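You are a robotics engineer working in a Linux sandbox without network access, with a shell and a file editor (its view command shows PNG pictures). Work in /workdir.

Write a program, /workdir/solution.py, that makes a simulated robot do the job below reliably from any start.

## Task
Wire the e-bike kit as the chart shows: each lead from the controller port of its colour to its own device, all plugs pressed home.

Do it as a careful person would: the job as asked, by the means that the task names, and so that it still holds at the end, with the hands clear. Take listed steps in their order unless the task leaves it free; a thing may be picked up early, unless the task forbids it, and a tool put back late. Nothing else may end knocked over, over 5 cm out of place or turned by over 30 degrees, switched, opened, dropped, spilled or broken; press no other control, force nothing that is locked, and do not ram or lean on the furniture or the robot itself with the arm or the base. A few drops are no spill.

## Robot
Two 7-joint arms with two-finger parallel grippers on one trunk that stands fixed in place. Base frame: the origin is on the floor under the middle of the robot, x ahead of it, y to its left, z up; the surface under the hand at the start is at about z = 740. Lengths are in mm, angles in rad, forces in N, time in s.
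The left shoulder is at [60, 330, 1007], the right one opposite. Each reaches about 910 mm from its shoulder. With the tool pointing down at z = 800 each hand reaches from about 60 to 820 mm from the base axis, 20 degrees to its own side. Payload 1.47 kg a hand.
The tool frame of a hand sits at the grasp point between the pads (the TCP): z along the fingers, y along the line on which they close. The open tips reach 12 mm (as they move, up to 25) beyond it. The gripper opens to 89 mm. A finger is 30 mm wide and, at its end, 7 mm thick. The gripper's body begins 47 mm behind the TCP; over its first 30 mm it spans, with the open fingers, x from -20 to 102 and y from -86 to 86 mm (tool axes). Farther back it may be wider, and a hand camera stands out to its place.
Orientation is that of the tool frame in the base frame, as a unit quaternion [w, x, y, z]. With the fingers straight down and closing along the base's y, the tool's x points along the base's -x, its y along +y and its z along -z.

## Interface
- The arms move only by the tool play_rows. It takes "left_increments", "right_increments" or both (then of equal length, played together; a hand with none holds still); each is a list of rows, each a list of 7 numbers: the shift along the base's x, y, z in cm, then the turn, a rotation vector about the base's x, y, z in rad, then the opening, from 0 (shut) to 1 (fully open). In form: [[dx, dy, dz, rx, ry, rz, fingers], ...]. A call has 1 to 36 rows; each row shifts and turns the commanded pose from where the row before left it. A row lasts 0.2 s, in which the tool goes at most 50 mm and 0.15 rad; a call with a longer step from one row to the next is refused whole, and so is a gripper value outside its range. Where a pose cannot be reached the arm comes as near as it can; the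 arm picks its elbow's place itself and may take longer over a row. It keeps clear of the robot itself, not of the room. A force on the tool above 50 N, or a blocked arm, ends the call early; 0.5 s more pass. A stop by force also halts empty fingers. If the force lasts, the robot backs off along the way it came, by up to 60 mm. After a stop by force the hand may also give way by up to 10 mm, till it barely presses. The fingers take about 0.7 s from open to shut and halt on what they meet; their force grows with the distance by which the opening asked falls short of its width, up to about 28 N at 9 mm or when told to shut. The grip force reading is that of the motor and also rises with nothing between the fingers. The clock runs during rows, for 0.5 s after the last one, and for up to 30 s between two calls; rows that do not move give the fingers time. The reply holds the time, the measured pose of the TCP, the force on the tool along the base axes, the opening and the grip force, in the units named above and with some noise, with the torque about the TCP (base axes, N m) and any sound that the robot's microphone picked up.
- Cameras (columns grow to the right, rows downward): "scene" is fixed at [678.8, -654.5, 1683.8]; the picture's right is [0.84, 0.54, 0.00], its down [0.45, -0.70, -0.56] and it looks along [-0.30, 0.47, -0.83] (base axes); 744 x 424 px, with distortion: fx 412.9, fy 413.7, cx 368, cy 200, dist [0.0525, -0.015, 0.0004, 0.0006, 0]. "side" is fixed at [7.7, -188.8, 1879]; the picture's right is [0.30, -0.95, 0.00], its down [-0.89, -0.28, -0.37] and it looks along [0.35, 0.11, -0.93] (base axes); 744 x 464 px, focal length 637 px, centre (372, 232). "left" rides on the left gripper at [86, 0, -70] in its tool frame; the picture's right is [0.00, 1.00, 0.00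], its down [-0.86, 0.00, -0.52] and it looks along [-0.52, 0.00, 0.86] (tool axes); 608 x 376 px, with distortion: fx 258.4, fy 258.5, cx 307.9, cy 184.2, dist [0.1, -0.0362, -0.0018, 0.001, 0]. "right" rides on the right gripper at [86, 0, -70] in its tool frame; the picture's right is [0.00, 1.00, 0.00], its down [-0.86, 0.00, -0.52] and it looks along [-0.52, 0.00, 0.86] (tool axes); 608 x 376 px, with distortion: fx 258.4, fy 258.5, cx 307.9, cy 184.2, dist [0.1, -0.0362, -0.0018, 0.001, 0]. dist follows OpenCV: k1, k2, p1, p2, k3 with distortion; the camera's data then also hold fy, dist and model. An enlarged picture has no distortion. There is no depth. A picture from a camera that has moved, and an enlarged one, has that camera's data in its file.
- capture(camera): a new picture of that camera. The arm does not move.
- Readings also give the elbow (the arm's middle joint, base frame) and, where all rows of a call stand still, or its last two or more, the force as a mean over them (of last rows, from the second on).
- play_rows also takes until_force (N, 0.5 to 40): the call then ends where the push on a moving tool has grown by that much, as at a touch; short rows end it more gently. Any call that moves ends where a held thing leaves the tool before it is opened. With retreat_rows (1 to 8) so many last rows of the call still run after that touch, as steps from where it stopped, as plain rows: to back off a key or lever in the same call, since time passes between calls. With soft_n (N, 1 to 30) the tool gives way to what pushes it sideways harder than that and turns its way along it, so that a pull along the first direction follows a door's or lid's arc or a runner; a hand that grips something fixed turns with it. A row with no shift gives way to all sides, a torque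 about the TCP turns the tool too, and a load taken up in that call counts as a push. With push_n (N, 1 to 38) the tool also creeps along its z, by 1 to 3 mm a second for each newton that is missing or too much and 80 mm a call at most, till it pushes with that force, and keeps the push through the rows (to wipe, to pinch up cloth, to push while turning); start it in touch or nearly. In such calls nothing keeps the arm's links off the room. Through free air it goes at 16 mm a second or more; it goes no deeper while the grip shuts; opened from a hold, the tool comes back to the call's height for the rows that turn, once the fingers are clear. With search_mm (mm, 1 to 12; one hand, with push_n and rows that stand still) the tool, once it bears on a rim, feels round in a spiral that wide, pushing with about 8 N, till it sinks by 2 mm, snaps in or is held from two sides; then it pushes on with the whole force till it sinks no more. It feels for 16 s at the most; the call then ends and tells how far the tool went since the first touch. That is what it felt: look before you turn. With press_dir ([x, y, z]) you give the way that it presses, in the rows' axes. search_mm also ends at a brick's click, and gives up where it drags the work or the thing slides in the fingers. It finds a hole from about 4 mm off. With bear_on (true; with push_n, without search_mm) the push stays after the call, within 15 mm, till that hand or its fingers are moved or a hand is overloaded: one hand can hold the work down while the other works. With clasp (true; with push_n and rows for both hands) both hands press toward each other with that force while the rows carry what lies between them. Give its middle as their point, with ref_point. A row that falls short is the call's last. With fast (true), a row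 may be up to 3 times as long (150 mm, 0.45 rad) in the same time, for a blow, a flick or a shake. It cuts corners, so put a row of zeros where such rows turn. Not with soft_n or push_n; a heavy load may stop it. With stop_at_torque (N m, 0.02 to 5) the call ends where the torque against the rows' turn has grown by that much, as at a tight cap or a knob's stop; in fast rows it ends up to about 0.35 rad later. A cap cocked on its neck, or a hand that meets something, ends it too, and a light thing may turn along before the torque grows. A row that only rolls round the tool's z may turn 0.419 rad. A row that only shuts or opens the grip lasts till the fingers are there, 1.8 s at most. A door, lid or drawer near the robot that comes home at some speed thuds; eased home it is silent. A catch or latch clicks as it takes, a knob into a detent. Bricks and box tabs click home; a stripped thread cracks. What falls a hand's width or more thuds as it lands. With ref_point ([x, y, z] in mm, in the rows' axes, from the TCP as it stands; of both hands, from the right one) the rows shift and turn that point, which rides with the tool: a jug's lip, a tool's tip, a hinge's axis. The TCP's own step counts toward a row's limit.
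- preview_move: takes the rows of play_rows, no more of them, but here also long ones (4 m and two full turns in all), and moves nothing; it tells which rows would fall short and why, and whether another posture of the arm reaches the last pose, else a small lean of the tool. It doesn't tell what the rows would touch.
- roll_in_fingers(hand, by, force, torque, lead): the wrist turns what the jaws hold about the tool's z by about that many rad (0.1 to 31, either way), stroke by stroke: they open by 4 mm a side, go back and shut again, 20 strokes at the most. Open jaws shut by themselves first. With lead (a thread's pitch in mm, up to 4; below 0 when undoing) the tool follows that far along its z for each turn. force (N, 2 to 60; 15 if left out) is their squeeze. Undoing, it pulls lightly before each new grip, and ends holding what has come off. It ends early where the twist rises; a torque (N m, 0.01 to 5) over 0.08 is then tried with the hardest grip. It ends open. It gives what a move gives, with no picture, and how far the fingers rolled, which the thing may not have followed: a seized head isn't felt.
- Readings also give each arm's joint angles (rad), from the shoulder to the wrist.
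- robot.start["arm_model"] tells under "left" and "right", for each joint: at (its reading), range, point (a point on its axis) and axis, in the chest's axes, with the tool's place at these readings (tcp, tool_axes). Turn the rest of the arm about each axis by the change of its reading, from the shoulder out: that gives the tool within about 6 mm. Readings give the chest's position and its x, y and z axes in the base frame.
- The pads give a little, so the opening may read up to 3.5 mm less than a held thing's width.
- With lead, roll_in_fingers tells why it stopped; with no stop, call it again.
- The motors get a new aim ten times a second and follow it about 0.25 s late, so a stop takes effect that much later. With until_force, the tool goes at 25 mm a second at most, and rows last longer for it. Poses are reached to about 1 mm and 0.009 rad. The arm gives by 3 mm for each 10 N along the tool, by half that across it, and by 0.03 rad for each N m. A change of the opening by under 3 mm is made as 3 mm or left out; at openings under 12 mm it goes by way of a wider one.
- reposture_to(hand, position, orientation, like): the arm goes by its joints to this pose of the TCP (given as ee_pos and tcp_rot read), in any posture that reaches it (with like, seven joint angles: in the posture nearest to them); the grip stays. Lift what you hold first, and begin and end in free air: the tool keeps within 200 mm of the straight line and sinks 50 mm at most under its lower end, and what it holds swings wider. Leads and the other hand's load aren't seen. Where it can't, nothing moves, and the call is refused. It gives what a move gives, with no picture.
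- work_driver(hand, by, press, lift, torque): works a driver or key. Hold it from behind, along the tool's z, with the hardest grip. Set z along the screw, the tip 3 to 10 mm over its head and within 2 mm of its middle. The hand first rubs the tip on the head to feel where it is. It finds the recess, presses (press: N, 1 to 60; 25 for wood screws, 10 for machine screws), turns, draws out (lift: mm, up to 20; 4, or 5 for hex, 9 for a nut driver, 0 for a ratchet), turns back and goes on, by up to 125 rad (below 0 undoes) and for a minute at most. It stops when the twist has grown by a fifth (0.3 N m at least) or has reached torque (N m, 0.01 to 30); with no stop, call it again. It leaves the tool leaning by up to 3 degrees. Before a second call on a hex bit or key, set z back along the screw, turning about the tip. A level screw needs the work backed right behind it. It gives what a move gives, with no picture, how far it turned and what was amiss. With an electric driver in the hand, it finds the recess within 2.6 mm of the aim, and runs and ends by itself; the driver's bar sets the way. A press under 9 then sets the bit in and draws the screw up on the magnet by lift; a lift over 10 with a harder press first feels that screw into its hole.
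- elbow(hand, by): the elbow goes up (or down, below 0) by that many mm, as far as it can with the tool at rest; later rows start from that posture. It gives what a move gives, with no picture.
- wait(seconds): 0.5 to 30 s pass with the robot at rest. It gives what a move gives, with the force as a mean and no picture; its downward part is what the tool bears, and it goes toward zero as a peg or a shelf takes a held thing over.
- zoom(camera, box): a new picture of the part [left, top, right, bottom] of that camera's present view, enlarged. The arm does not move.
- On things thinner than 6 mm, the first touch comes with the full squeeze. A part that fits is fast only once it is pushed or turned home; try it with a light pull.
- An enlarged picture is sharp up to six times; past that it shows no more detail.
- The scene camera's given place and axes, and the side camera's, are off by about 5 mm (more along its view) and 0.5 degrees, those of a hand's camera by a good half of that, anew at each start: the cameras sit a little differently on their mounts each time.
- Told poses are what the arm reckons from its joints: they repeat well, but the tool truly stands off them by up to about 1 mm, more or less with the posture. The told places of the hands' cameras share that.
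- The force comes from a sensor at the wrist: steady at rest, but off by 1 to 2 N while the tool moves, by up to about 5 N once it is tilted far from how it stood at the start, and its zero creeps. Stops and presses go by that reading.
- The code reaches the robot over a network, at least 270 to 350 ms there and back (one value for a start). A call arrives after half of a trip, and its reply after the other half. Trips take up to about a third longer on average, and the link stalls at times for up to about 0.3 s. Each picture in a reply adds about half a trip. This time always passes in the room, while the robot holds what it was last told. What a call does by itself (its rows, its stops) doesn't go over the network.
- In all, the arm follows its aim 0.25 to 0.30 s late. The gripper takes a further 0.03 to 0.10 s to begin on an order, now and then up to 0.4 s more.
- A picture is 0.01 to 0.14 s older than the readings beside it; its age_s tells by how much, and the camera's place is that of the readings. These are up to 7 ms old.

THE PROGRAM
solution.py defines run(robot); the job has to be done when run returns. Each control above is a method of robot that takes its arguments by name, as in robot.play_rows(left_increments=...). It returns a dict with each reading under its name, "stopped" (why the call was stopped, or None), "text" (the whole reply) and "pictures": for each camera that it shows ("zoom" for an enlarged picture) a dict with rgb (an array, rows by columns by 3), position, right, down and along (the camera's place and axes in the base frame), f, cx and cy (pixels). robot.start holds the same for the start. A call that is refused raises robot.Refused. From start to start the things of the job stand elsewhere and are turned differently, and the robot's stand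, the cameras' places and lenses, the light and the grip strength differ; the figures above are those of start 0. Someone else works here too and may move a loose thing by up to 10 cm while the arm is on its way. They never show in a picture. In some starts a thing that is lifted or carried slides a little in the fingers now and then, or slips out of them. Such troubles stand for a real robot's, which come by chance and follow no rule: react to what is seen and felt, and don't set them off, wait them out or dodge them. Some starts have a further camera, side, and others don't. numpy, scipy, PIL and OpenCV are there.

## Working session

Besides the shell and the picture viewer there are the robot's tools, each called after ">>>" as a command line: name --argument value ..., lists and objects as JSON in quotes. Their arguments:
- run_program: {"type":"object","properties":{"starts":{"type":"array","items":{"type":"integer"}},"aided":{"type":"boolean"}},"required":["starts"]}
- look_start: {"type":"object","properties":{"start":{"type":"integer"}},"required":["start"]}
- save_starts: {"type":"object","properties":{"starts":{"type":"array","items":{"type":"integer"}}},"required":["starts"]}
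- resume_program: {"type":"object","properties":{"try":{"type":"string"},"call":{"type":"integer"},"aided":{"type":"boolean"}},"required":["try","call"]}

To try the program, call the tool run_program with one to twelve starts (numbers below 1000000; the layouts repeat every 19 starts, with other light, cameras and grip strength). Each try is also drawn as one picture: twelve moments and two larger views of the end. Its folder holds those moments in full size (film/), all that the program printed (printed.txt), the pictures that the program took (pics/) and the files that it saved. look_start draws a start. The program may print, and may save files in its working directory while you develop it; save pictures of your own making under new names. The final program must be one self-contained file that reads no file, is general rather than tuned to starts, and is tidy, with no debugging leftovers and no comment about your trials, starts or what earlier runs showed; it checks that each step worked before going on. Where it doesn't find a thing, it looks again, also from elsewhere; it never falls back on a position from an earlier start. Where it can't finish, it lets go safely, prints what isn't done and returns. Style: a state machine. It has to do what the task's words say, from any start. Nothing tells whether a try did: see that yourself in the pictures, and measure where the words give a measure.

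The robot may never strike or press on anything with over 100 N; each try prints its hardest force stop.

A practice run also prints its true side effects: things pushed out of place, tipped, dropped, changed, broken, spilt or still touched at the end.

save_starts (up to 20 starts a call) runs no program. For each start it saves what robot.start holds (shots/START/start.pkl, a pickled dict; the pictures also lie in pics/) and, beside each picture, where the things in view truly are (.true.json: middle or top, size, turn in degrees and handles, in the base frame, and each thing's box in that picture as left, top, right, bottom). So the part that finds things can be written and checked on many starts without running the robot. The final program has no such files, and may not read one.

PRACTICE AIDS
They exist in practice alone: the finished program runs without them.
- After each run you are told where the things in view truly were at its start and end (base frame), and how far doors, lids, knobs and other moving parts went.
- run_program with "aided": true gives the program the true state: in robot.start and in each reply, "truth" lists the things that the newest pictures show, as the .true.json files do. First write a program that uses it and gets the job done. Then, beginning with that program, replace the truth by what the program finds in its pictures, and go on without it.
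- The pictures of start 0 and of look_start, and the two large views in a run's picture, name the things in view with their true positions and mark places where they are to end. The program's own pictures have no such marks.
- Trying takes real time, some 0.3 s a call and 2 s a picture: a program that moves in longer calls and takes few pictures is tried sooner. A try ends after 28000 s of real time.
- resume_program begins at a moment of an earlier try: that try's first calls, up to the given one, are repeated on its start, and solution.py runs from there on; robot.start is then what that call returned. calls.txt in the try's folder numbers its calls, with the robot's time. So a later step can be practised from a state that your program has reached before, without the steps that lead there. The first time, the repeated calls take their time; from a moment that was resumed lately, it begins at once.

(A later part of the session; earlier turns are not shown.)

```bash
cd /workdir && cat dev/p5_plan.py
```

```text
# ---------------------------------------------------------------- planning
FLOAT = 0.7  # the gap kept between the fingertips and the table
PAD_HALF = 16.0
GRIP_BEHIND = 6.0  # the pads' middle behind a plug's, so that its face stands clear of them
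PITCH = {"battery": -0.16, "headlamp": -0.08}  # the hand leans back from these tall devices
CARRY_HEIGHT = 62.0
MOST_SETBACKS = 18
LEAD_SPAN = 363.0  # from plug to plug when a lead is dragged
PULL_BEHIND = 60.0  # a held plug drags its lead as if by this point behind it
STIFF_LENGTH = 60.0  # a plug that is so near to the fingers moves and turns with them
LANES = (100.0, 140.0, 180.0, 220.0)  # how far out from the ports a plug may be carried
SHIFT_COST = 3.0
LINE_UP = PLUG_FACE + PIN_LENGTH + 8.0  # a plug's middle out from its port's face before the push
IN_SIGHT = 85.0  # so far out, the kit does not hide a carried plug from its hand's camera


@lru_cache(maxsize=None)
def hand_outline(opening):
    """Points on the outside of a hand, in its tool frame."""
    points = []
    for up in np.arange(0.0, 141.0, 4.0):
        deep = np.interp(up, [0, 4, 45, 50, 64, 72, 100], [11, 16, 16, 10, 10, 25, 32])
        wide = opening / 2 + np.interp(up, [0, 11, 12, 37, 45, 68, 80, 90], [7, 7, 14, 14, 16, 52, 52, 44])
        points += [(x, y, up) for x in (-deep, 0.0, deep) for y in (-wide, 0.0, wide)]
    points += product((-56.0, -44.0), (-28.0, 0.0, 28.0), (103.0, 115.0, 140.0))
    points += product((70.0, 92.0, 114.0), (-25.0, 0.0, 25.0), (93.0, 105.0, 120.0))
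    points += product((40.0, 55.0), (-12.0, 12.0), (112.0, 125.0))
    return np.array(points) * [1, 1, -1] + TIP_BEYOND_TCP * UP


def lowest_point(pose, opening):
    """The height over the table of the hand's lowest point."""
    return pose.place[2] + (hand_outline(opening) @ pose.axes()[2]).min() - TABLE_Z


def usual_hold(port):
    return Hold(np.array([GRIP_BEHIND, 0.0, TIP_BEYOND_TCP + FLOAT - PLUG_RADIUS]), PITCH.get(port, 0.0))


def patch(place, yaw, along, across):
    """Points 2 mm apart over a rectangle on the table, given by its ranges along and across a heading."""
    grid = np.stack(np.meshgrid(np.arange(*along, 2.0), np.arange(*across, 2.0)), -1).reshape(-1, 2)
    return place + grid @ [heading(yaw), heading(yaw + np.pi / 2)]


@dataclass(frozen=True)
class Grasp:
    """A way to take a lead: by its plug, or by its cable so far from the plug."""
    hand: str
    plug: Plug
    on_cable: float
    spot: np.ndarray
    yaw: float
    opening: float
    roll: float = 0.0
    pitch: float = 0.0
    behind: float = GRIP_BEHIND
    beside_cable: bool = False  # whether another lead lies between the open pads
    port: str = None  # where the plug goes; None if it is only to be laid elsewhere
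    lane: float = IN_SIGHT
    after: tuple = ()  # the leads that are to be wired before this one
    sits_in: str = None  # the port that the plug sits in now

    def pose(self):
        """The hand just off the table, with the spot between its pads."""
        lean = self.roll * heading(self.yaw) + self.pitch * heading(self.yaw + np.pi / 2)
        pose = Pose(self.spot, self.yaw, lean)
        corner = 10.0 * np.sign(self.pitch) if self.on_cable else 0.0
        bite = np.array([corner, 0.0, TIP_BEYOND_TCP - (self.spot[2] - TABLE_Z) + FLOAT])
        pose = pose.shifted(-pose.axes() @ bite)
        down = pose.axes()[:, 2]
        return pose.shifted(down * (FLOAT - lowest_point(pose, self.opening)) / down[2])

    def hold(self, pose):
        """How the plug comes to sit in fingers that shut at this pose."""
        return Hold((self.plug.place - pose.place) @ pose.axes() * [1.0, 0.0, 1.0], self.pitch)

    def foreign_area(self, sight, length, width):
        """How much of other leads lies within so much along and across from the spot."""
        under = patch(self.spot, self.yaw, (-length, length + 0.1), (-width, width + 0.1))
        return 4.0 * np.sum(sight.others(self.plug.colour, under) > 0.4)

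    def for_plug(self, plug):
        """The same grasp by the plug, where that is now seen."""
        yaw = plug.yaw if np.cos(self.yaw - plug.yaw) > 0.0 else plug.yaw + np.pi
        return replace(self, plug=plug, spot=plug.place - self.behind * heading(plug.yaw), yaw=yaw)


def buried(colours, u, d):
    """From 0 to 1, how far places on the table lie within the loop that one of these leads forms when wired."""
    worst = 0.0
    for colour in colours:
        ends = np.array([PORTS[colour], PORTS[CHART[colour]]])
        half = np.ptp(ends) / 2
        bulge = np.sqrt(2 * (CABLE_LENGTH / np.pi) ** 2 - half ** 2) + PLUG_FACE + PLUG_TAIL + 8.0
        aside, out = abs(u - ends.mean()) / half, np.maximum(d, 1.0) / bulge
        size = (aside ** 2.5 + out ** 2.5) ** 0.4
        outside = (size - 1.0) * size ** 1.5 / np.hypot(aside ** 1.5 / half, out ** 1.5 / bulge)
        worst = np.maximum(worst, np.minimum(1.0, (40.0 - outside) / 20.0))
    return worst


@dataclass(frozen=True)
class End:
    """One end of a lead in many forecasts at once: flat places and yaws in the board's frame, and the cost of
    whatever hinders taking it as long as it stays where it is."""
    place: np.ndarray
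    yaw: np.ndarray
    snag: np.ndarray = 0.0


class Forecast:
    """Roughly what moves of one lead cost, together with all that is left to do on it after them."""
    CELL = 4.0
    US, DS = np.arange(-720.0, 720.0, CELL), np.arange(-100.0, 360.0, CELL)

    def __init__(self, planner, colour, earlier):
        self.board, self.ports = planner.board, planner.open_ports(colour)
        self.seated = {colour, CHART[colour]}.difference(self.ports)
        self.shoulders = {hand: self.board.flat(planner.arms.shoulder[hand]) for hand in HANDS}
        self.port_effort = {(hand, port): planner.port_effort(hand, port) for hand in HANDS for port in self.ports}
        u, d = np.meshgrid(self.US, self.DS)
        others = np.float32(planner.overview.others(colour, self.board.point(u, d, PLUG_RADIUS)) > 0.4)
        self.crowd = cv2.GaussianBlur(others, (0, 0), 10.0 / self.CELL)
        off_kit = np.hypot(np.maximum(abs(u) - KIT_END, 0.0), np.maximum(d, 0.0))
        site = np.maximum((90.0 - off_kit) / 10.0, 0.0) + np.maximum(np.maximum(d - 240.0, abs(u) - 620.0) / 12.0, 0.0)
        site += 6.0 * buried(earlier, u, d) + 6.0 * cv2.GaussianBlur(others, (0, 0), 16.0 / self.CELL)
        for weight, place in [(4.0, plug.place) for plug in planner.other_plugs(colour)] + planner.failures:
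            site += weight * np.exp(-abs(1j * u - d - self.board.flat(place)) ** 2 / 30.0 ** 2)
        self.site = np.float32(site)

    def end(self, plug, snag=0.0):
        return End(np.atleast_1d(self.board.flat(plug.place)), np.atleast_1d(plug.yaw - self.board.yaw), snag)

    def at(self, costs, places):
        cells = [(-places.real - self.DS[0]) / self.CELL, (places.imag - self.US[0]) / self.CELL]
        return ndimage.map_coordinates(costs, cells, order=0, mode="nearest")

    def hand_yaw(self, hand, place, yaw):
        middle = np.angle(place - self.shoulders[hand])
        return middle + wrap(yaw - middle)

    def strain(self, hand, place, hand_yaw):
        offset = place - self.shoulders[hand]
        return arm_strain(abs(offset), 130.0, hand_yaw - np.angle(offset))

    def taking(self, hand, end):
        strain = self.strain(hand, end.place, self.hand_yaw(hand, end.place, end.yaw))
        return 0.5 * strain + 12.0 * np.maximum(strain - 0.75, 0.0) + self.at(self.site, end.place) + end.snag

    def drag(self, corners, end, leash):
        """An end that trails on a leash behind a point going by these corners: where it is left, how far the leash
        swings round, and the cost of its running into other leads and of the cable being pushed together."""
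        place, span = end.place, corners[0] - end.place
        nearest = roomy = np.minimum(abs(span), 0.8 * leash)
        swing = swept = 0.0
        for (a, b), share in product(zip(corners, corners[1:]), np.linspace(0.0, 1.0, 15)[1:]):
            last, span = span, a + share * (b - a) - place + 1e-6
            slide = np.maximum(abs(span) - leash, 0.0)
            place, swing = place + slide * span / abs(span), swing + np.angle(span * np.conj(last))
            swept, nearest = swept + slide * self.at(self.crowd, place), np.minimum(nearest, abs(span))
        moved = np.minimum(abs(place - end.place) / 60.0, 1.0)
        trailed = End(place, end.yaw + moved * wrap(np.angle(-span) - end.yaw), end.snag * (1.0 - moved))
        return trailed, swing, np.minimum(0.15 * swept, 3.0) + (roomy - nearest) / 20.0

    def kink(self, hand, end, seated, port):
        """The cost of a lead's second plug turning the wrong way round on its way to its port."""
        outward = np.angle(end.place - 1j * PORTS[seated]) % (2 * np.pi)
        unwound = outward + wrap(end.yaw - outward) - 2 * np.pi * (PORTS[port] < PORTS[seated])
        return 7.0 * (abs(unwound - self.hand_yaw(hand, end.place, end.yaw)) > 1.0)

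    def second(self, end, seated, port):
        """The cost of wiring a lead's second plug, which may be shifted first."""
        costs = [(self.taking(hand, end) + self.port_effort[hand, port], self.kink(hand, end, seated, port))
                 for hand in HANDS]
        return np.min([np.minimum(cost, 4.0 + 0.5 * cost) + kink for cost, kink in costs], axis=0)

    def carrying(self, end, other, port):
        """By hand and lane, the cost of bringing a held end to a port and of wiring the other end after it."""
        if other is None:
            return {(hand, Grasp.lane): self.port_effort[hand, port] + self.kink(hand, end, *self.seated, port)
                    for hand in HANDS}
        costs, pull = {}, end.place - PULL_BEHIND * np.exp(1j * end.yaw)
        for lane in LANES:
            corners = [pull] + [1j * PORTS[port] - out - PULL_BEHIND for out in (lane, LINE_UP)]
            trailed, swing, cost = self.drag(corners, other, LEAD_SPAN - PULL_BEHIND)
            cost = cost + abs(lane - 140.0) / 200.0 + self.second(trailed, port, *set(self.ports) - {port})
            for hand in HANDS:
                bend = wrap(end.yaw - np.angle(pull - other.place)) - self.hand_yaw(hand, end.place, end.yaw) - swing
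                costs[hand, lane] = cost + self.port_effort[hand, port] + 5.0 * np.maximum(abs(bend) - 2.0, 0.0)
        return costs

    def wiring(self, one, other):
        """The cost of all that is left to do on a lead with these loose ends; other is None if that one is seated."""
        if other is None:
            return self.second(one, *self.seated, *self.ports)
        costs = []
        for end, trailing in ((one, other), (other, one)):
            taking = {hand: self.taking(hand, end) for hand in HANDS}
            for port in self.ports:
                costs += [taking[hand] + cost for (hand, _), cost in self.carrying(end, trailing, port).items()]
        return np.min(np.broadcast_arrays(*costs), axis=0)

    def layings(self, grasp, end, other):
        """The grasp moved to the places where it had best lay the lead down, each with its cost."""
        spot, leash, stiff = self.board.flat(grasp.spot), LEAD_SPAN - grasp.on_cable, grasp.on_cable < STIFF_LENGTH
        choices = np.arange(-240.0, 241.0, 30.0), np.arange(90.0, 266.0, 25.0), (0.0, 0.5, -0.5) if stiff else 0.0
        aside, out, bend = (grid.ravel() for grid in np.meshgrid(*choices))
        goal = 1j * (spot.imag + aside) - out
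        far = other or End(1j * PORTS[min(self.seated)] - PLUG_FACE - PULL_BEHIND, 0.0)
        trailed, swing, cost = self.drag([spot, goal], far, leash if other else leash - PULL_BEHIND)
        if other is None:
            cost = np.where(abs(trailed.place - far.place) > 1.0, np.inf, 0.3 * cost)
        if stiff:
            turned = swing + bend - wrap(end.yaw - np.angle(spot - far.place))
            laid = End(goal + (end.place - spot) * np.exp(1j * turned), end.yaw + turned)
        else:
            turned = bend
            laid, _, dragging = self.drag([spot, goal], end, abs(end.place - spot))
            cost = cost + dragging
        cable = goal + np.linspace(0.0, 1.0, 30)[:, None] * (trailed.place - goal)
        cost = cost + abs(goal - spot) / 200.0 + 0.3 * abs(turned) + abs(bend)
        cost += 10.0 * self.at(self.crowd, cable).mean(0)
        cost += 0.4 * self.at(self.site, laid.place) + 4.0 * (abs(laid.place - end.place) + 80.0 * abs(turned) < 45.0)
        strain = self.strain(grasp.hand, goal, self.hand_yaw(grasp.hand, spot, grasp.yaw - self.board.yaw) + turned)
        cost += np.where(strain < 0.9, 0.5 * strain, np.inf) + self.wiring(laid, other and trailed)
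        spots = self.board.point(goal.imag, out, grasp.spot[2] - TABLE_Z)
        return [(cost[i], replace(grasp, spot=spots[i], yaw=grasp.yaw + turned[i]))
                for i in np.argsort(cost)[:8] if cost[i] < np.inf]


class Planner:
    """Chooses what to take next, how to take it and where to bring it."""

    def __init__(self, arms, boards):
        self.arms, self.boards, self.board = arms, boards, boards["right"]
        self.seated = set()
        self.loose = {}
        self.overview = None
        self.layering = {}
        self.failures = []
        self.caught = {}  # for a lead that was held back when carried, where its plug was let go
        self.setbacks = dict.fromkeys(COLOURS, 0)

    def open_ports(self, colour):
        return [port for port in (colour, CHART[colour]) if port not in self.seated]

    def take_stock(self, overview):
        """Finds the loose plugs and which lead lies on which; tells whether every plug is accounted for."""
        self.overview, self.loose = overview, {}
        for colour in filter(self.open_ports, COLOURS):
            seated = [self.board.seat(port) for port in {colour, CHART[colour]} & self.seated]
            self.loose[colour] = overview.loose_plugs(colour, seated)
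            for plug in self.loose[colour] if colour in self.caught else []:
                plug.covered |= np.linalg.norm((plug.place - self.caught[colour])[:2]) < 70.0
        self.layering = overview.layering(self.loose)
        return all(len(plugs) == len(self.open_ports(colour)) for colour, plugs in self.loose.items())

    def overlaid(self, colour):
        """From 0 to 1, how plainly another loose lead lies on this one."""
        return max((plainly for (lower, _), plainly in self.layering.items() if lower == colour), default=0.0)

    def other_plugs(self, colour):
        return [plug for plugs in self.loose.values() for plug in plugs if plug.colour != colour]

    def partner(self, plug):
        """The lead's other plug, guessed if it is not seen; None once that is seated."""
        if len(self.open_ports(plug.colour)) < 2:
            return None
        if len(self.loose[plug.colour]) < 2:
            return Plug(plug.colour, plug.place - LEAD_SPAN * heading(plug.yaw), plug.yaw + np.pi, 0.0, covered=True)
        return max(self.loose[plug.colour], key=lambda other: np.linalg.norm(other.place - plug.place))

    def forecast(self, colour, after=()):
        return Forecast(self, colour, [lead for lead in COLOURS if lead in after or not self.open_ports(lead)])

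    def ends(self, forecast, plug):
        """This plug and the lead's other one as the forecast takes them; None for one that is seated."""
        def snag(loose):
            return 0.0 if any(self.ways_to_port(loose, port) for port in forecast.ports) else 4.0

        return [loose and forecast.end(loose, snag(loose)) for loose in (plug, self.partner(plug))]

    def clearance(self, pose, opening):
        """How far the hand stays off the kit and its seated plugs."""
        blocks = BLOCKS + [(PORTS[port] - PLUG_RADIUS, PORTS[port] + PLUG_RADIUS, 40.0, PORT_HEIGHT + PLUG_RADIUS)
                           for port in self.seated]
        right, left, out, top = np.array(blocks).T[..., None]
        u, d, h = self.board.local(pose.place + hand_outline(opening) @ pose.axes().T)
        return np.maximum(np.maximum(right - u, u - left), np.maximum(d - out, h - top)).min()

    def effort(self, grasp):
        """What a grasp costs for the arm and by the kit's nearness; infinite if it is not possible."""
        pose = grasp.pose()
        strain = max(self.arms.strain(grasp.hand, p) for p in (pose, pose.at_height(SAFE_Z)))
        if strain > 1.0:
            return np.inf
        clearance = self.clearance(pose, grasp.opening)
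        if clearance < 3.0:
            return np.inf
        return 0.5 * strain + 2.0 / clearance + 3.0 * abs(grasp.roll) + abs(grasp.pitch) + 6.0 / grasp.opening

    def clutter(self, grasp):
        """What a grasp costs by the other leads under or between the fingers and by failures at the same spot."""
        inner, outer = grasp.opening / 2, grasp.opening / 2 + 7.0
        cost = grasp.foreign_area(self.overview, 18.0, outer + 2.0) / (40.0 if grasp.on_cable else 200.0)
        if grasp.on_cable and grasp.foreign_area(self.overview, PAD_HALF, inner) > 12.0:
            cost += 8.0
        axes = np.transpose([heading(grasp.yaw), heading(grasp.yaw + np.pi / 2)])
        for other in filter(None, self.other_plugs(grasp.plug.colour) + [self.partner(grasp.plug)]):
            body, off_table = (abs((np.outer(along, heading(other.yaw)) + other.place - grasp.spot) @ axes)
                               for along in (np.linspace(-10.0, 12.0, 6), np.linspace(-42.0, 23.0, 14)))
            gap = np.linalg.norm(np.maximum(body - [14.0, outer], 0.0), axis=1).min()
            cost += np.interp(gap, [3.0, 5.0, 9.0], [12.0, 2.0, 0.0])
            cost += np.interp((off_table - [PAD_HALF, inner]).max(1).min(), [-1.0, 3.0], [7.0, 0.0])
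        return cost + sum(weight for weight, spot in self.failures if np.linalg.norm((grasp.spot - spot)[:2]) < 15.0)

    def seat_pose(self, hand, port, hold, out, aside=0.0, above=0.0):
        """The hand's pose with the plug that it holds in line with a port, so far out from it."""
        board = self.boards[hand]
        target = board.point(PORTS[port] + aside, out, PORT_HEIGHT + above)
        left = heading(board.yaw + np.pi / 2)
        outward = np.sign((board.port(port) - self.arms.shoulder[hand]) @ left)
        for roll in np.arange(0.0, 0.31, 0.05):
            pose = Pose(target, board.yaw, outward * roll * heading(board.yaw) + hold.pitch * left)
            home = pose.shifted(board.port(port) - target - pose.axes() @ hold.place)
            if self.arms.strain(hand, home) < 0.9:
                break
        return pose.shifted(-pose.axes() @ hold.place)

    def port_effort(self, hand, port):
        pose = self.seat_pose(hand, port, usual_hold(port), PLUG_FACE)
        strain = self.arms.strain(hand, pose)
        return np.inf if strain > 1.0 else 0.5 * strain + 6.0 * abs(pose.lean @ heading(pose.yaw))

    def plug_grasps(self, plug, backwards=False, **details):
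        blank = Grasp("", plug, 0.0, plug.place, plug.yaw + np.pi * backwards, 0.0, **details)
        shapes = [(26.0, 0.0), (21.0, 0.0), (21.0, 0.08), (21.0, -0.08), (20.0, 0.15), (20.0, -0.15)]
        return [replace(blank.for_plug(plug), hand=hand, opening=opening, roll=roll)
                for hand in HANDS for opening, roll in shapes if not plug.covered]

    def cable_grasps(self, plug):
        tail = plug.place - PLUG_TAIL * heading(plug.yaw)
        trail = follow_cable(self.overview, plug.colour, tail, plug.yaw + np.pi, 240.0)
        grasps = []
        for i in range(2, len(trail) - 2):
            if None not in trail[i - 2:i + 3]:
                chord = trail[i - 2][0] - trail[i + 2][0]
                spot = np.append(trail[i][0][:2], TABLE_Z + CABLE_RADIUS)
                for hand, flip, skew, pitch in product(HANDS, (0.0, np.pi), (0.0, 0.35, -0.35), (0.0, 0.3, -0.3)):
                    grasp = Grasp(hand, plug, PLUG_TAIL + (i + 1) * CABLE_STEP, spot,
                                  np.arctan2(chord[1], chord[0]) + flip + skew, 20.0, pitch=pitch)
                    grasps.append((0.5 + 2.0 * abs(skew) + 2.0 * abs(pitch) + grasp.on_cable / 60.0, grasp))
        return grasps

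    def ways_to_port(self, plug, port):
        """Grasps that can bring this plug straight into a port, with their costs."""
        hands = [hand for hand in HANDS if self.port_effort(hand, port) < np.inf]
        grasps = self.plug_grasps(plug, pitch=PITCH.get(port, 0.0), port=port)
        ways = [(self.effort(grasp), grasp) for grasp in grasps if grasp.hand in hands]
        ways = [(cost, self.clutter(grasp), grasp) for cost, grasp in ways if cost < np.inf]
        return [(cost + clutter, grasp) for cost, clutter, grasp in ways if clutter < 3.5]

    def ways_to_wire(self, forecast, plug):
        ways, ends = [], self.ends(forecast, plug)
        for port in forecast.ports:
            onward = forecast.carrying(*ends, port)
            for own, grasp in self.ways_to_port(plug, port):
                cost, lane = min((cost[0], lane) for (hand, lane), cost in onward.items() if hand == grasp.hand)
                ways.append((own + cost, replace(grasp, lane=lane)))
        return ways

    def ways_to_shift(self, forecast, plug, after=()):
        """For each hand and each part of the lead, the best grasp that serves to lay it elsewhere, with its cost."""
        ways = [(0.3 * back + 2.0 * abs(pitch) + 0.3 * (behind < 0.0), grasp)
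                for back, pitch, behind in product((False, True), (0.0, 0.15, -0.15), (GRIP_BEHIND, -GRIP_BEHIND))
                for grasp in self.plug_grasps(plug, back, pitch=pitch, behind=behind)]
        best = {}
        for cost, grasp in sorted(ways + self.cable_grasps(plug), key=first):
            pin_ahead = not grasp.on_cable and np.cos(grasp.yaw - plug.yaw) > 0.0
            kind = grasp.hand, np.ceil(grasp.on_cable / STIFF_LENGTH), pin_ahead
            to_beat = best.get(kind, [np.inf])[0]
            for part in (self.effort, self.clutter):
                cost = cost + part(grasp) if cost < to_beat else np.inf
            if cost < to_beat:
                best[kind] = cost, replace(grasp, after=after)
        ends = self.ends(forecast, plug)
        return [(SHIFT_COST + cost + rest, grasp) for cost, grasp in best.values()
                for rest, _ in forecast.layings(grasp, *ends)[:1]]

    def seated_grasp(self, port, back_in):
        """The grasp on a seated plug that is to end in the same port again, or else on the table."""
        hand = min(HANDS, key=lambda h: self.port_effort(h, port))
        plug = Plug(LEAD_OF[port], self.board.seat(port), self.board.yaw, 1.0)
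        return Grasp(hand, plug, 0.0, plug.place, plug.yaw, 22.0, pitch=PITCH.get(port, 0.0),
                     port=port if back_in else None, sits_in=port)

    def ways_on(self, colour):
        """All ways to get on with a lead, the best first."""
        forecast, plugs, setbacks = self.forecast(colour), self.loose[colour], self.setbacks[colour]
        ways = sorted((way for plug in plugs for way in self.ways_to_wire(forecast, plug)), key=first)[:6]
        if not ways or ways[0][0] > SHIFT_COST + 2.0:
            ways += [(cost + setbacks + 3.0 * self.overlaid(colour), grasp)
                     for plug in plugs for cost, grasp in self.ways_to_shift(forecast, plug)]
        will_clear = self.overlaid(colour) > 0.5 or any(np.linalg.norm(plug.place - other.place) < 35.0
                                                        for plug in plugs for other in self.other_plugs(colour))
        ways += [(max(17.0 - setbacks, 12.0) + 10.0 * will_clear, self.seated_grasp(port, back_in=False))
                 for port in forecast.seated]
        return sorted(ways, key=first)

    def ways_to_clear(self, order):
        """Shifts that pay because the first lead of an order would bury a plug of a later one, the best first."""
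        ways = []
        for rank, colour in enumerate(order):
            plugs, after = self.loose[colour], tuple(order[:rank])
            threatened = any(buried(order[:1], *self.board.local(plug.place)[:2]) > 0.5 for plug in plugs)
            if rank and threatened and self.setbacks[colour] < 3 and self.overlaid(colour) < 0.5:
                forecast = self.forecast(colour, after)
                staying = forecast.wiring(*self.ends(forecast, plugs[0]))[0]
                ways += [(cost - staying, grasp)
                         for plug in plugs for cost, grasp in self.ways_to_shift(forecast, plug, after)]
        return sorted((way for way in ways if way[0] < 0.0), key=first)

    def orders(self):
        """For each lead the best order of work that begins with it, the best of them first.  An order is good when
        it takes leads from the top and buries few loose ones; a lead that is begun is finished before the next."""
        leads = list(self.loose)
        ranks = np.array(list(permutations(range(len(leads)))))
        cost = np.zeros(len(ranks))
        for (lower, upper), plainly in self.layering.items():
            cost += 4.0 * plainly * (ranks[:, leads.index(lower)] < ranks[:, leads.index(upper)])
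        for i, colour in enumerate(leads):
            ends = [plug.place for plug in self.loose[colour]]
            between = np.linspace(ends[0], ends[-1], 7)[1:-1] if ends else []
            for weight, place in [(1.0, end) for end in ends] + [(0.2, place) for place in between]:
                under = [buried([lead], *self.board.local(place)[:2]) for lead in leads]
                cost += weight * ((ranks < ranks[:, [i]]) * under).max(1)
            begun, missing = len(self.open_ports(colour)) == 1, len(ends) < len(self.open_ports(colour))
            cost += (ranks[:, i] == 0) * (1.0 * missing - 6.0 * begun + 3.0 * (self.setbacks[colour] // 6))
        best = {}
        for rank in ranks[np.argsort(cost)]:
            order = [leads[i] for i in np.argsort(rank)]
            best.setdefault(tuple(order[:1]), order)
        return [order for order in best.values() if order and self.setbacks[order[0]] < MOST_SETBACKS]

    def next_grasps(self):
        """Grasps worth trying, the best first; those that promise little come only after every lead's better ones."""
        poor = []
        for order in self.orders():
            ways = self.ways_on(order[0])
            good = [way for way in ways if way[0] < 18.0]
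            poor += ways[len(good):]
            if good:
                yield from (grasp for _, grasp in self.ways_to_clear(order) + good)
        yield from (grasp for _, grasp in sorted(poor, key=first))

    def over_port(self, grasp, hold, out):
        return self.seat_pose(grasp.hand, grasp.port, hold, out, above=CARRY_HEIGHT - PORT_HEIGHT)

    def carry_way(self, grasp, pose, hold):
        """From the table up, clear of the kit, and along the front of it to the port."""
        return self.lift_way(pose, CARRY_HEIGHT - PLUG_RADIUS) + [self.over_port(grasp, hold, grasp.lane)]

    def approach(self, grasp, hold):
        """In towards the port, over the seated plugs, and down before it."""
        return [self.over_port(grasp, hold, LINE_UP), self.seat_pose(grasp.hand, grasp.port, hold, LINE_UP)]

    def lift_way(self, pose, height):
        """Straight up till the fingertips are so high, then out from the kit."""
        lifted = pose.at_height(TABLE_Z + TIP_BEYOND_TCP + height)
        return [lifted, lifted.shifted(-max(0.0, 95.0 - self.board.local(pose.place)[1]) * heading(self.board.yaw))]

    def laying_poses(self, grasp):
        """Hand poses at the table that would leave the lead fit to be wired, the best first."""
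        forecast = self.forecast(grasp.plug.colour, grasp.after)
        layings = [laying for _, laying in forecast.layings(grasp, *self.ends(forecast, grasp.plug))]
        return [self.arms.fitted(grasp.hand, laying.pose()) for laying in layings if self.effort(laying) < np.inf]
```

```bash
cd /workdir && cp -r dev /tmp/dev_v9
```

```text
(no output)
```

>>> run_program --starts '[5710,5703,5704,5713,5714,5716,5717,5718,7606,7607,7608,7610]'

```text
start 5710: the program ran to its end; ended at 1386 s after 747 calls; force stops 0; side effects: none; picture: runs/036_start5710/film.png
truly, at the start (base frame, mm): red lead middle [302.0, 233.0, 743.0]; red plug middle [287.0, 52.0, 747.0], turned 177.0 degrees; red plug middle [303.0, 415.0, 747.0], turned -2.0 degrees; green lead middle [480.0, -216.0, 743.0]; green plug middle [462.0, -34.0, 747.0], turned 4.0 degrees; green plug middle [483.0, -397.0, 747.0], turned -177.0 degrees; white lead middle [393.0, 237.0, 743.0]; white plug middle [327.0, 68.0, 747.0], turned 161.0 degrees; white plug middle [446.0, 412.0, 747.0], turned -19.0 degrees; purple lead middle [321.0, -296.0, 743.0]; purple plug middle [299.0, -116.0, 747.0], turned 5.0 degrees; purple plug middle [328.0, -478.0, 747.0], turned -176.0 degrees; orange lead middle [389.0, -187.0, 743.0]; orange plug middle [385.0, -5.0, 747.0], turned 0.0 degrees; orange plug middle [380.0, -368.0, 747.0], turned 179.0 degrees; yellow lead middle [469.0, 371.0, 743.0]
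truly, at the end (base frame, mm): red lead middle [459.0, 270.0, 770.0]; red plug middle [522.0, 128.0, 776.0], turned -91.0 degrees; red plug middle [522.0, 412.0, 776.0], turned -104.0 degrees; green lead middle [447.0, 182.0, 767.0]; green plug middle [522.0, 305.0, 776.0], turned -89.0 degrees; green plug middle [522.0, 56.0, 776.0], turned -89.0 degrees; white lead middle [423.0, 155.0, 759.0]; white plug middle [522.0, 92.0, 776.0], turned -91.0 degrees; white plug middle [522.0, 215.0, 776.0], turned -88.0 degrees; purple lead middle [424.0, -88.0, 759.0]; purple plug middle [522.0, -16.0, 776.0], turned -90.0 degrees; purple plug middle [522.0, -160.0, 776.0], turned -89.0 degrees; orange lead middle [448.0, -108.0, 761.0]; orange plug middle [522.0, 20.0, 776.0], turned -69.0 degrees; orange plug middle [522.0, -235.0, 776.0], turned -86.0 degrees; yellow lead middle [447.0, -181.0, 767.0]
All seven leads are wired.

start 5703: the program ran to its end; ended at 1351 s after 717 calls; force stops 0; side effects: none; picture: runs/036_start5703/film.png
truly, at the start (base frame, mm): red lead middle [331.0, 186.0, 743.0]; red plug middle [333.0, 4.0, 747.0], turned -177.0 degrees; red plug middle [314.0, 367.0, 747.0], turned 3.0 degrees; green lead middle [523.0, -269.0, 743.0]; green plug middle [530.0, -87.0, 747.0], turned -4.0 degrees; green plug middle [501.0, -449.0, 747.0], turned 175.0 degrees; white lead middle [531.0, 160.0, 743.0]; white plug middle [548.0, -21.0, 747.0], turned -173.0 degrees; white plug middle [500.0, 339.0, 747.0], turned 8.0 degrees; purple lead middle [395.0, -370.0, 743.0]; purple plug middle [370.0, -190.0, 747.0], turned 6.0 degrees; purple plug middle [406.0, -551.0, 747.0], turned -175.0 degrees; orange lead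 middle [470.0, -217.0, 743.0]; orange plug middle [465.0, -35.0, 747.0], turned 0.0 degrees; orange plug middle [462.0, -399.0, 747.0], turned 179.0 degrees; yellow lead middle [471.0, 221.0, 743.0]
truly, at the end (base frame, mm): red lead middle [509.0, 220.0, 769.0]; red plug middle [572.0, 78.0, 776.0], turned -90.0 degrees; red plug middle [572.0, 362.0, 776.0], turned -85.0 degrees; green lead middle [495.0, 129.0, 764.0]; green plug middle [572.0, 255.0, 776.0], turned 90.0 degrees; green plug middle [572.0, 6.0, 776.0], turned 92.0 degrees; white lead middle [473.0, 104.0, 757.0]; white plug middle [572.0, 42.0, 776.0], turned -93.0 degrees; white plug middle [572.0, 165.0, 776.0], turned -85.0 degrees; purple lead middle [474.0, -138.0, 759.0]; purple plug middle [572.0, -66.0, 776.0], turned -147.0 degrees; purple plug middle [572.0, -210.0, 776.0], turned -92.0 degrees; orange lead middle [499.0, -158.0, 758.0]; orange plug middle [572.0, -30.0, 776.0], turned -98.0 degrees; orange plug middle [572.0, -285.0, 776.0], turned 94.0 degrees; yellow lead middle [497.0, -231.0, 766.0]
All seven leads are wired.

start 5704: the program ran to its end; ended at 1450 s after 749 calls; force stops 0; side effects: none; picture: runs/036_start5704/film.png
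truly, at the start (base frame, mm): red lead middle [415.0, 243.0, 743.0]; red plug middle [371.0, 66.0, 747.0], turned 168.0 degrees; red plug middle [444.0, 422.0, 747.0], turned -11.0 degrees; green lead middle [524.0, -300.0, 743.0]; green plug middle [554.0, -121.0, 747.0], turned -11.0 degrees; green plug middle [480.0, -477.0, 747.0], turned 168.0 degrees; white lead middle [545.0, 223.0, 743.0]; white plug middle [550.0, 41.0, 748.0], turned -21.0 degrees; white plug middle [538.0, 405.0, 747.0], turned 175.0 degrees; purple lead middle [373.0, -398.0, 743.0]; purple plug middle [363.0, -217.0, 747.0], turned 4.0 degrees; purple plug middle [389.0, -580.0, 747.0], turned -176.0 degrees; orange lead middle [477.0, -379.0, 743.0]; orange plug middle [512.0, -200.0, 747.0], turned -8.0 degrees; orange plug middle [458.0, -559.0, 747.0], turned 171.0 degrees; yellow lead middle [520.0, 52.0, 744.0]
truly, at the end (base frame, mm): red lead middle [509.0, 169.0, 768.0]; red plug middle [572.0, 28.0, 776.0], turned 85.0 degrees; red plug middle [572.0, 312.0, 776.0], turned -90.0 degrees; green lead middle [496.0, 82.0, 767.0]; green plug middle [572.0, 205.0, 776.0], turned -89.0 degrees; green plug middle [572.0, -44.0, 776.0], turned -91.0 degrees; white lead middle [473.0, 52.0, 757.0]; white plug middle [572.0, -8.0, 776.0], turned -96.0 degrees; white plug middle [572.0, 115.0, 776.0], turned -76.0 degrees; purple lead middle [474.0, -191.0, 759.0]; purple plug middle [572.0, -116.0, 776.0], turned 29.0 degrees; purple plug middle [572.0, -260.0, 776.0], turned -93.0 degrees; orange lead middle [497.0, -209.0, 760.0]; orange plug middle [572.0, -80.0, 776.0], turned -88.0 degrees; orange plug middle [572.0, -335.0, 776.0], turned -94.0 degrees; yellow lead middle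 [501.0, -280.0, 759.0]
All seven leads are wired.

start 5713: the program ran to its end; ended at 1420 s after 735 calls; force stops 0; side effects: none; picture: runs/036_start5713/film.png
truly, at the start (base frame, mm): red lead middle [373.0, 232.0, 743.0]; red plug middle [396.0, 51.0, 747.0], turned -171.0 degrees; red plug middle [337.0, 410.0, 747.0], turned 10.0 degrees; green lead middle [533.0, -349.0, 743.0]; green plug middle [491.0, -167.0, 747.0], turned 28.0 degrees; green plug middle [514.0, -531.0, 747.0], turned 32.0 degrees; white lead middle [488.0, 169.0, 743.0]; white plug middle [493.0, -12.0, 747.0], turned -176.0 degrees; white plug middle [468.0, 350.0, 747.0], turned 4.0 degrees; purple lead middle [364.0, -221.0, 743.0]; purple plug middle [335.0, -42.0, 747.0], turned 7.0 degrees; purple plug middle [378.0, -403.0, 747.0], turned -174.0 degrees; orange lead middle [491.0, -276.0, 743.0]; orange plug middle [459.0, -97.0, 747.0], turned 8.0 degrees; orange plug middle [508.0, -457.0, 747.0], turned -173.0 degrees; yellow lead middle [530.0, 147.0, 743.0]
truly, at the end (base frame, mm): red lead middle [510.0, 169.0, 766.0]; red plug middle [572.0, 28.0, 776.0], turned 90.0 degrees; red plug middle [572.0, 312.0, 776.0], turned -86.0 degrees; green lead middle [491.0, 82.0, 757.0]; green plug middle [572.0, 205.0, 776.0], turned -112.0 degrees; white lead middle [472.0, 53.0, 760.0]; white plug middle [572.0, -8.0, 776.0], turned -89.0 degrees; white plug middle [572.0, 115.0, 776.0], turned -88.0 degrees; purple lead middle [474.0, -188.0, 760.0]; purple plug middle [572.0, -116.0, 776.0], turned -95.0 degrees; purple plug middle [572.0, -260.0, 776.0], turned -91.0 degrees; orange lead middle [499.0, -208.0, 759.0]; orange plug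 middle [572.0, -80.0, 776.0], turned -97.0 degrees; orange plug middle [572.0, -335.0, 776.0], turned -133.0 degrees; yellow lead middle [497.0, -282.0, 765.0]; yellow plug middle [572.0, -410.0, 776.0], turned -91.0 degrees
All seven leads are wired.

start 5714: the program ran to its end; ended at 1614 s after 836 calls; force stops 0; side effects: none; picture: runs/036_start5714/film.png
truly, at the start (base frame, mm): red lead middle [288.0, 194.0, 743.0]; red plug middle [300.0, 13.0, 747.0], turned -174.0 degrees; red plug middle [262.0, 375.0, 747.0], turned 6.0 degrees; green lead middle [480.0, -276.0, 745.0]; green plug middle [509.0, -97.0, 747.0], turned -17.0 degrees; green plug middle [449.0, -455.0, 747.0], turned 174.0 degrees; white lead middle [449.0, 197.0, 743.0]; white plug middle [404.0, 21.0, 747.0], turned 167.0 degrees; white plug middle [481.0, 377.0, 747.0], turned -12.0 degrees; purple lead middle [309.0, -319.0, 743.0]; purple plug middle [293.0, -138.0, 747.0], turned 3.0 degrees; purple plug middle [311.0, -501.0, 747.0], turned -178.0 degrees; orange lead middle [498.0, -214.0, 743.0]; orange plug middle [476.0, -33.0, 747.0], turned 5.0 degrees; orange plug middle [504.0, -395.0, 747.0], turned -177.0 degrees; yellow lead middle [467.0, 92.0, 743.0]
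truly, at the end (base frame, mm): red lead middle [459.0, 220.0, 767.0]; red plug middle [522.0, 78.0, 776.0], turned -91.0 degrees; red plug middle [522.0, 362.0, 776.0], turned -86.0 degrees; green lead middle [445.0, 130.0, 767.0]; green plug middle [522.0, 255.0, 776.0], turned 92.0 degrees; green plug middle [522.0, 6.0, 776.0], turned 59.0 degrees; white lead middle [426.0, 90.0, 757.0]; white plug middle [522.0, 42.0, 776.0], turned -95.0 degrees; white plug middle [522.0, 165.0, 776.0], turned -83.0 degrees; purple lead middle [425.0, -138.0, 759.0]; purple plug middle [522.0, -66.0, 776.0], turned -82.0 degrees; purple plug middle [522.0, -210.0, 776.0], turned -92.0 degrees; orange lead middle [450.0, -158.0, 758.0]; orange plug middle [522.0, -30.0, 776.0], turned 94.0 degrees; orange plug middle [522.0, -285.0, 776.0], turned -95.0 degrees; yellow lead middle [447.0, -229.0, 765.0]
All seven leads are wired.

start 5716: the program ran to its end; ended at 1596 s after 795 calls; force stops 0; side effects: none; picture: runs/036_start5716/film.png
truly, at the start (base frame, mm): red lead middle [344.0, 230.0, 743.0]; red plug middle [330.0, 49.0, 747.0], turned 177.0 degrees; red plug middle [344.0, 412.0, 747.0], turned -2.0 degrees; green lead middle [533.0, -140.0, 743.0]; green plug middle [551.0, 41.0, 747.0], turned -8.0 degrees; green plug middle [500.0, -319.0, 747.0], turned 172.0 degrees; white lead middle [543.0, 349.0, 745.0]; white plug middle [544.0, 165.0, 747.0], turned 171.0 degrees; white plug middle [592.0, 525.0, 747.0], turned -9.0 degrees; purple lead middle [369.0, -156.0, 744.0]; purple plug middle [415.0, 20.0, 747.0], turned -15.0 degrees; purple plug middle [322.0, -331.0, 747.0], turned 165.0 degrees; orange lead middle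 [498.0, -244.0, 744.0]; orange plug middle [540.0, -68.0, 747.0], turned -13.0 degrees; orange plug middle [462.0, -423.0, 747.0], turned 167.0 degrees; yellow lead middle [493.0, 204.0, 743.0]
truly, at the end (base frame, mm): red lead middle [509.0, 269.0, 770.0]; red plug middle [572.0, 128.0, 776.0], turned 92.0 degrees; red plug middle [572.0, 412.0, 776.0], turned 144.0 degrees; green lead middle [493.0, 181.0, 770.0]; green plug middle [572.0, 305.0, 776.0], turned 118.0 degrees; green plug middle [572.0, 56.0, 776.0], turned -92.0 degrees; white lead middle [471.0, 160.0, 758.0]; white plug middle [572.0, 92.0, 776.0], turned -89.0 degrees; white plug middle [572.0, 215.0, 776.0], turned -87.0 degrees; purple lead middle [475.0, -86.0, 759.0]; purple plug middle [572.0, -16.0, 776.0], turned -94.0 degrees; purple plug middle [572.0, -160.0, 776.0], turned -90.0 degrees; orange lead middle [498.0, -107.0, 761.0]; orange plug middle [572.0, 20.0, 776.0], turned 92.0 degrees; orange plug middle [572.0, -235.0, 776.0], turned -91.0 degrees; yellow lead middle [499.0, -181.0, 765.0]
All seven leads are wired.

start 5717: the program ran to its end; ended at 1357 s after 729 calls; force stops 0; side effects: none; picture: runs/036_start5717/film.png
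truly, at the start (base frame, mm): red lead middle [322.0, 461.0, 743.0]; red plug middle [304.0, 284.0, 747.0], turned 179.0 degrees; red plug middle [352.0, 639.0, 747.0], turned -17.0 degrees; green lead middle [425.0, -166.0, 743.0]; green plug middle [431.0, 16.0, 747.0], turned -4.0 degrees; green plug middle [405.0, -347.0, 747.0], turned 175.0 degrees; white lead middle [449.0, 280.0, 743.0]; white plug middle [468.0, 99.0, 747.0], turned -174.0 degrees; white plug middle [425.0, 460.0, 747.0], turned 7.0 degrees; purple lead middle [260.0, -196.0, 743.0]; purple plug middle [254.0, -15.0, 747.0], turned 0.0 degrees; purple plug middle [251.0, -378.0, 747.0], turned 179.0 degrees; orange lead middle [397.0, -98.0, 743.0]; orange plug middle [414.0, 83.0, 747.0], turned -7.0 degrees; orange plug middle [366.0, -277.0, 747.0], turned 172.0 degrees; yellow lead middle [358.0, 377.0, 743.0]
truly, at the end (base frame, mm): red lead middle [409.0, 370.0, 769.0]; red plug middle [472.0, 228.0, 776.0], turned -89.0 degrees; red plug middle [472.0, 512.0, 776.0], turned -91.0 degrees; green lead middle [395.0, 280.0, 765.0]; green plug middle [472.0, 405.0, 776.0], turned 92.0 degrees; green plug middle [472.0, 156.0, 776.0], turned 89.0 degrees; white lead middle [372.0, 251.0, 759.0]; white plug middle [472.0, 192.0, 776.0], turned -91.0 degrees; white plug middle [472.0, 315.0, 776.0], turned -89.0 degrees; purple lead middle [374.0, 12.0, 760.0]; purple plug middle [472.0, 84.0, 776.0], turned -92.0 degrees; purple plug middle [472.0, -60.0, 776.0], turned -88.0 degrees; orange lead middle [399.0, -7.0, 759.0]; orange plug middle [472.0, 120.0, 776.0], turned -94.0 degrees; orange plug middle [472.0, -135.0, 776.0], turned 91.0 degrees; yellow lead middle [400.0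, -81.0, 761.0]
All seven leads are wired.

start 5718: the program ran to its end; ended at 1658 s after 844 calls; force stops 0; side effects: none; picture: runs/036_start5718/film.png
truly, at the start (base frame, mm): red lead middle [359.0, 315.0, 743.0]; red plug middle [374.0, 134.0, 747.0], turned -173.0 degrees; red plug middle [330.0, 495.0, 747.0], turned 7.0 degrees; green lead middle [546.0, -207.0, 743.0]; green plug middle [531.0, -30.0, 747.0], turned 0.0 degrees; green plug middle [521.0, -394.0, 747.0], turned 178.0 degrees; white lead middle [490.0, 220.0, 744.0]; white plug middle [480.0, 39.0, 747.0], turned -2.0 degrees; white plug middle [491.0, 402.0, 747.0], turned 177.0 degrees; purple lead middle [360.0, -228.0, 743.0]; purple plug middle [345.0, -47.0, 747.0], turned 3.0 degrees; purple plug middle [359.0, -410.0, 747.0], turned -178.0 degrees; orange lead middle [502.0, -276.0, 743.0]; orange plug middle [525.0, -96.0, 747.0], turned -9.0 degrees; orange plug middle [465.0, -454.0, 747.0], turned 170.0 degrees; yellow lead middle [482.0, 260.0, 743.0]
truly, at the end (base frame, mm): red lead middle [510.0, 270.0, 768.0]; red plug middle [572.0, 128.0, 776.0], turned -100.0 degrees; red plug middle [572.0, 412.0, 776.0], turned -97.0 degrees; green lead middle [491.0, 177.0, 774.0]; green plug middle [572.0, 305.0, 776.0], turned 90.0 degrees; green plug middle [571.0, 56.0, 777.0], turned 78.0 degrees; white lead middle [480.0, 131.0, 767.0]; white plug middle [572.0, 92.0, 776.0], turned -90.0 degrees; white plug middle [572.0, 215.0, 776.0], turned -89.0 degrees; purple lead middle [474.0, -88.0, 760.0]; purple plug middle [572.0, -16.0, 776.0], turned -89.0 degrees; purple plug middle [572.0, -160.0, 776.0], turned -92.0 degrees;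 orange lead middle [499.0, -107.0, 758.0]; orange plug middle [572.0, 20.0, 776.0], turned 92.0 degrees; orange plug middle [572.0, -235.0, 776.0], turned -95.0 degrees; yellow lead middle [500.0, -181.0, 759.0]
All seven leads are wired.

start 7606: the program ran to its end; ended at 1334 s after 720 calls; force stops 0; side effects: none; picture: runs/036_start7606/film.png
truly, at the start (base frame, mm): red lead middle [346.0, 150.0, 743.0]; red plug middle [357.0, -31.0, 747.0], turned -175.0 degrees; red plug middle [321.0, 331.0, 747.0], turned 6.0 degrees; green lead middle [487.0, -296.0, 743.0]; green plug middle [442.0, -119.0, 747.0], turned 12.0 degrees; green plug middle [517.0, -475.0, 747.0], turned -169.0 degrees; white lead middle [483.0, 206.0, 744.0]; white plug middle [493.0, 24.0, 747.0], turned -175.0 degrees; white plug middle [459.0, 386.0, 747.0], turned -4.0 degrees; purple lead middle [292.0, -289.0, 743.0]; purple plug middle [293.0, -107.0, 747.0], turned -2.0 degrees; orange lead middle [409.0, -303.0, 743.0]; orange plug middle [406.0, -121.0, 747.0], turned -1.0 degrees; orange plug middle [409.0, -486.0, 747.0], turned -174.0 degrees; yellow lead middle [449.0, 275.0, 743.0]; yellow plug middle [397.0, 100.0, 747.0], turned 165.0 degrees
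truly, at the end (base frame, mm): red lead middle [459.0, 219.0, 769.0]; red plug middle [522.0, 78.0, 776.0], turned -86.0 degrees; red plug middle [522.0, 362.0, 776.0], turned -82.0 degrees; green lead middle [444.0, 130.0, 764.0]; green plug middle [522.0, 255.0, 776.0], turned -87.0 degrees; white lead middle [423.0, 104.0, 756.0]; white plug middle [522.0, 42.0, 776.0], turned 92.0 degrees; white plug middle [522.0, 165.0, 776.0], turned 33.0 degrees; purple lead middle [425.0, -138.0, 759.0]; purple plug middle [522.0, -66.0, 776.0], turned -89.0 degrees; purple plug middle [522.0, -210.0, 776.0], turned -92.0 degrees; orange lead middle [448.0, -158.0, 760.0]; orange plug middle [522.0, -30.0, 776.0], turned -81.0 degrees; orange plug middle [522.0, -285.0, 776.0], turned -92.0 degrees; yellow lead middle [447.0, -231.0, 766.0]; yellow plug middle [522.0, -360.0, 776.0], turned 104.0 degrees
All seven leads are wired.

start 7607: the program ran to its end; ended at 1314 s after 705 calls; force stops 0; side effects: none; picture: runs/036_start7607/film.png
truly, at the start (base frame, mm): red lead middle [414.0, 371.0, 744.0]; red plug middle [346.0, 200.0, 747.0], turned 165.0 degrees; red plug middle [465.0, 545.0, 747.0], turned -16.0 degrees; green lead middle [486.0, -222.0, 743.0]; green plug middle [484.0, -40.0, 747.0], turned -1.0 degrees; green plug middle [474.0, -403.0, 747.0], turned 178.0 degrees; white lead middle [442.0, 265.0, 743.0]; white plug middle [435.0, 83.0, 747.0], turned 180.0 degrees; white plug middle [435.0, 447.0, 747.0], turned -14.0 degrees; purple lead middle [374.0, -336.0, 743.0]; purple plug middle [318.0, -167.0, 751.0], turned 147.0 degrees; purple plug middle [408.0, -514.0, 747.0], turned -164.0 degrees; orange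 lead middle [415.0, -167.0, 743.0]; orange plug middle [434.0, 14.0, 747.0], turned -8.0 degrees; orange plug middle [383.0, -346.0, 747.0], turned 172.0 degrees; yellow lead middle [401.0, 224.0, 743.0]
truly, at the end (base frame, mm): red lead middle [459.0, 269.0, 769.0]; red plug middle [522.0, 128.0, 776.0], turned 96.0 degrees; red plug middle [522.0, 412.0, 776.0], turned -88.0 degrees; green lead middle [445.0, 181.0, 765.0]; green plug middle [522.0, 305.0, 776.0], turned 89.0 degrees; green plug middle [522.0, 56.0, 776.0], turned -92.0 degrees; white lead middle [423.0, 152.0, 758.0]; white plug middle [522.0, 92.0, 776.0], turned -94.0 degrees; white plug middle [522.0, 215.0, 776.0], turned -89.0 degrees; purple lead middle [425.0, -88.0, 759.0]; purple plug middle [522.0, -16.0, 776.0], turned -98.0 degrees; purple plug middle [522.0, -160.0, 776.0], turned -92.0 degrees; orange lead middle [448.0, -108.0, 761.0]; orange plug middle [522.0, 20.0, 776.0], turned -92.0 degrees; orange plug middle [522.0, -235.0, 776.0], turned -87.0 degrees; yellow lead middle [452.0, -183.0, 771.0]
All seven leads are wired.

start 7608: the program ran to its end; ended at 1449 s after 758 calls; force stops 0; side effects: none; picture: runs/036_start7608/film.png
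truly, at the start (base frame, mm): red lead middle [400.0, 256.0, 745.0]; red plug middle [348.0, 82.0, 747.0], turned 165.0 degrees; red plug middle [434.0, 434.0, 747.0], turned -13.0 degrees; green lead middle [474.0, -365.0, 743.0]; green plug middle [480.0, -183.0, 747.0], turned -4.0 degrees; green plug middle [454.0, -546.0, 747.0], turned 176.0 degrees; white lead middle [516.0, 248.0, 743.0]; white plug middle [519.0, 57.0, 747.0], turned 174.0 degrees; white plug middle [554.0, 419.0, 747.0], turned -6.0 degrees; purple lead middle [335.0, -394.0, 744.0]; purple plug middle [316.0, -216.0, 748.0], turned -24.0 degrees; purple plug middle [328.0, -574.0, 747.0], turned 180.0 degrees; orange lead middle [345.0, -330.0, 743.0]; orange plug middle [275.0, -167.0, 747.0], turned 28.0 degrees; orange plug middle [398.0, -503.0, 747.0], turned -159.0 degrees; yellow lead middle [391.0, 205.0, 744.0]
truly, at the end (base frame, mm): red lead middle [459.0, 169.0, 770.0]; red plug middle [522.0, 28.0, 776.0], turned -87.0 degrees; red plug middle [522.0, 312.0, 776.0], turned -92.0 degrees; green lead middle [445.0, 81.0, 765.0]; green plug middle [522.0, 205.0, 776.0], turned 89.0 degrees; green plug middle [522.0, -44.0, 776.0], turned -93.0 degrees; white lead middle [431.0, 72.0, 757.0]; white plug middle [522.0, -8.0, 776.0], turned 92.0 degrees; white plug middle [522.0, 115.0, 776.0], turned -97.0 degrees; purple lead middle [425.0, -188.0, 759.0]; purple plug middle [522.0, -116.0, 776.0], turned -106.0 degrees; purple plug middle [522.0, -260.0, 776.0], turned -91.0 degrees; orange lead middle [446.0, -208.0, 767.0]; orange plug middle [522.0, -80.0, 776.0], turned 92.0 degrees; orange plug middle [522.0, -335.0, 776.0], turned -74.0 degrees; yellow lead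 middle [450.0, -282.0, 770.0]
All seven leads are wired.

start 7610: the program ran to its end; ended at 1411 s after 750 calls; force stops 0; side effects: none; picture: runs/036_start7610/film.png
truly, at the start (base frame, mm): red lead middle [302.0, 233.0, 743.0]; red plug middle [287.0, 52.0, 747.0], turned 177.0 degrees; red plug middle [303.0, 415.0, 747.0], turned -2.0 degrees; green lead middle [480.0, -216.0, 743.0]; green plug middle [462.0, -34.0, 747.0], turned 4.0 degrees; green plug middle [483.0, -397.0, 747.0], turned -177.0 degrees; white lead middle [393.0, 237.0, 743.0]; white plug middle [327.0, 68.0, 747.0], turned 161.0 degrees; white plug middle [446.0, 412.0, 747.0], turned -19.0 degrees; purple lead middle [321.0, -296.0, 743.0]; purple plug middle [299.0, -116.0, 747.0], turned 5.0 degrees; purple plug middle [328.0, -478.0, 747.0], turned -176.0 degrees; orange lead middle [389.0, -187.0, 743.0]; orange plug middle [385.0, -5.0, 747.0], turned 0.0 degrees; orange plug middle [380.0, -368.0, 747.0], turned 179.0 degrees; yellow lead middle [469.0, 371.0, 743.0]
truly, at the end (base frame, mm): red lead middle [459.0, 270.0, 769.0]; red plug middle [522.0, 128.0, 776.0], turned -92.0 degrees; red plug middle [522.0, 412.0, 776.0], turned -82.0 degrees; green lead middle [444.0, 181.0, 765.0]; green plug middle [522.0, 305.0, 776.0], turned -66.0 degrees; green plug middle [522.0, 56.0, 776.0], turned -90.0 degrees; white lead middle [423.0, 156.0, 758.0]; white plug middle [522.0, 92.0, 776.0], turned 101.0 degrees; white plug middle [522.0, 215.0, 776.0], turned -88.0 degrees; purple lead middle [424.0, -88.0, 759.0]; purple plug middle [522.0, -16.0, 776.0], turned -87.0 degrees; purple plug middle [522.0, -160.0, 776.0], turned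 -91.0 degrees; orange lead middle [448.0, -108.0, 761.0]; orange plug middle [522.0, 20.0, 776.0], turned -56.0 degrees; orange plug middle [522.0, -235.0, 776.0], turned -89.0 degrees; yellow lead middle [447.0, -182.0, 767.0]
All seven leads are wired.
```

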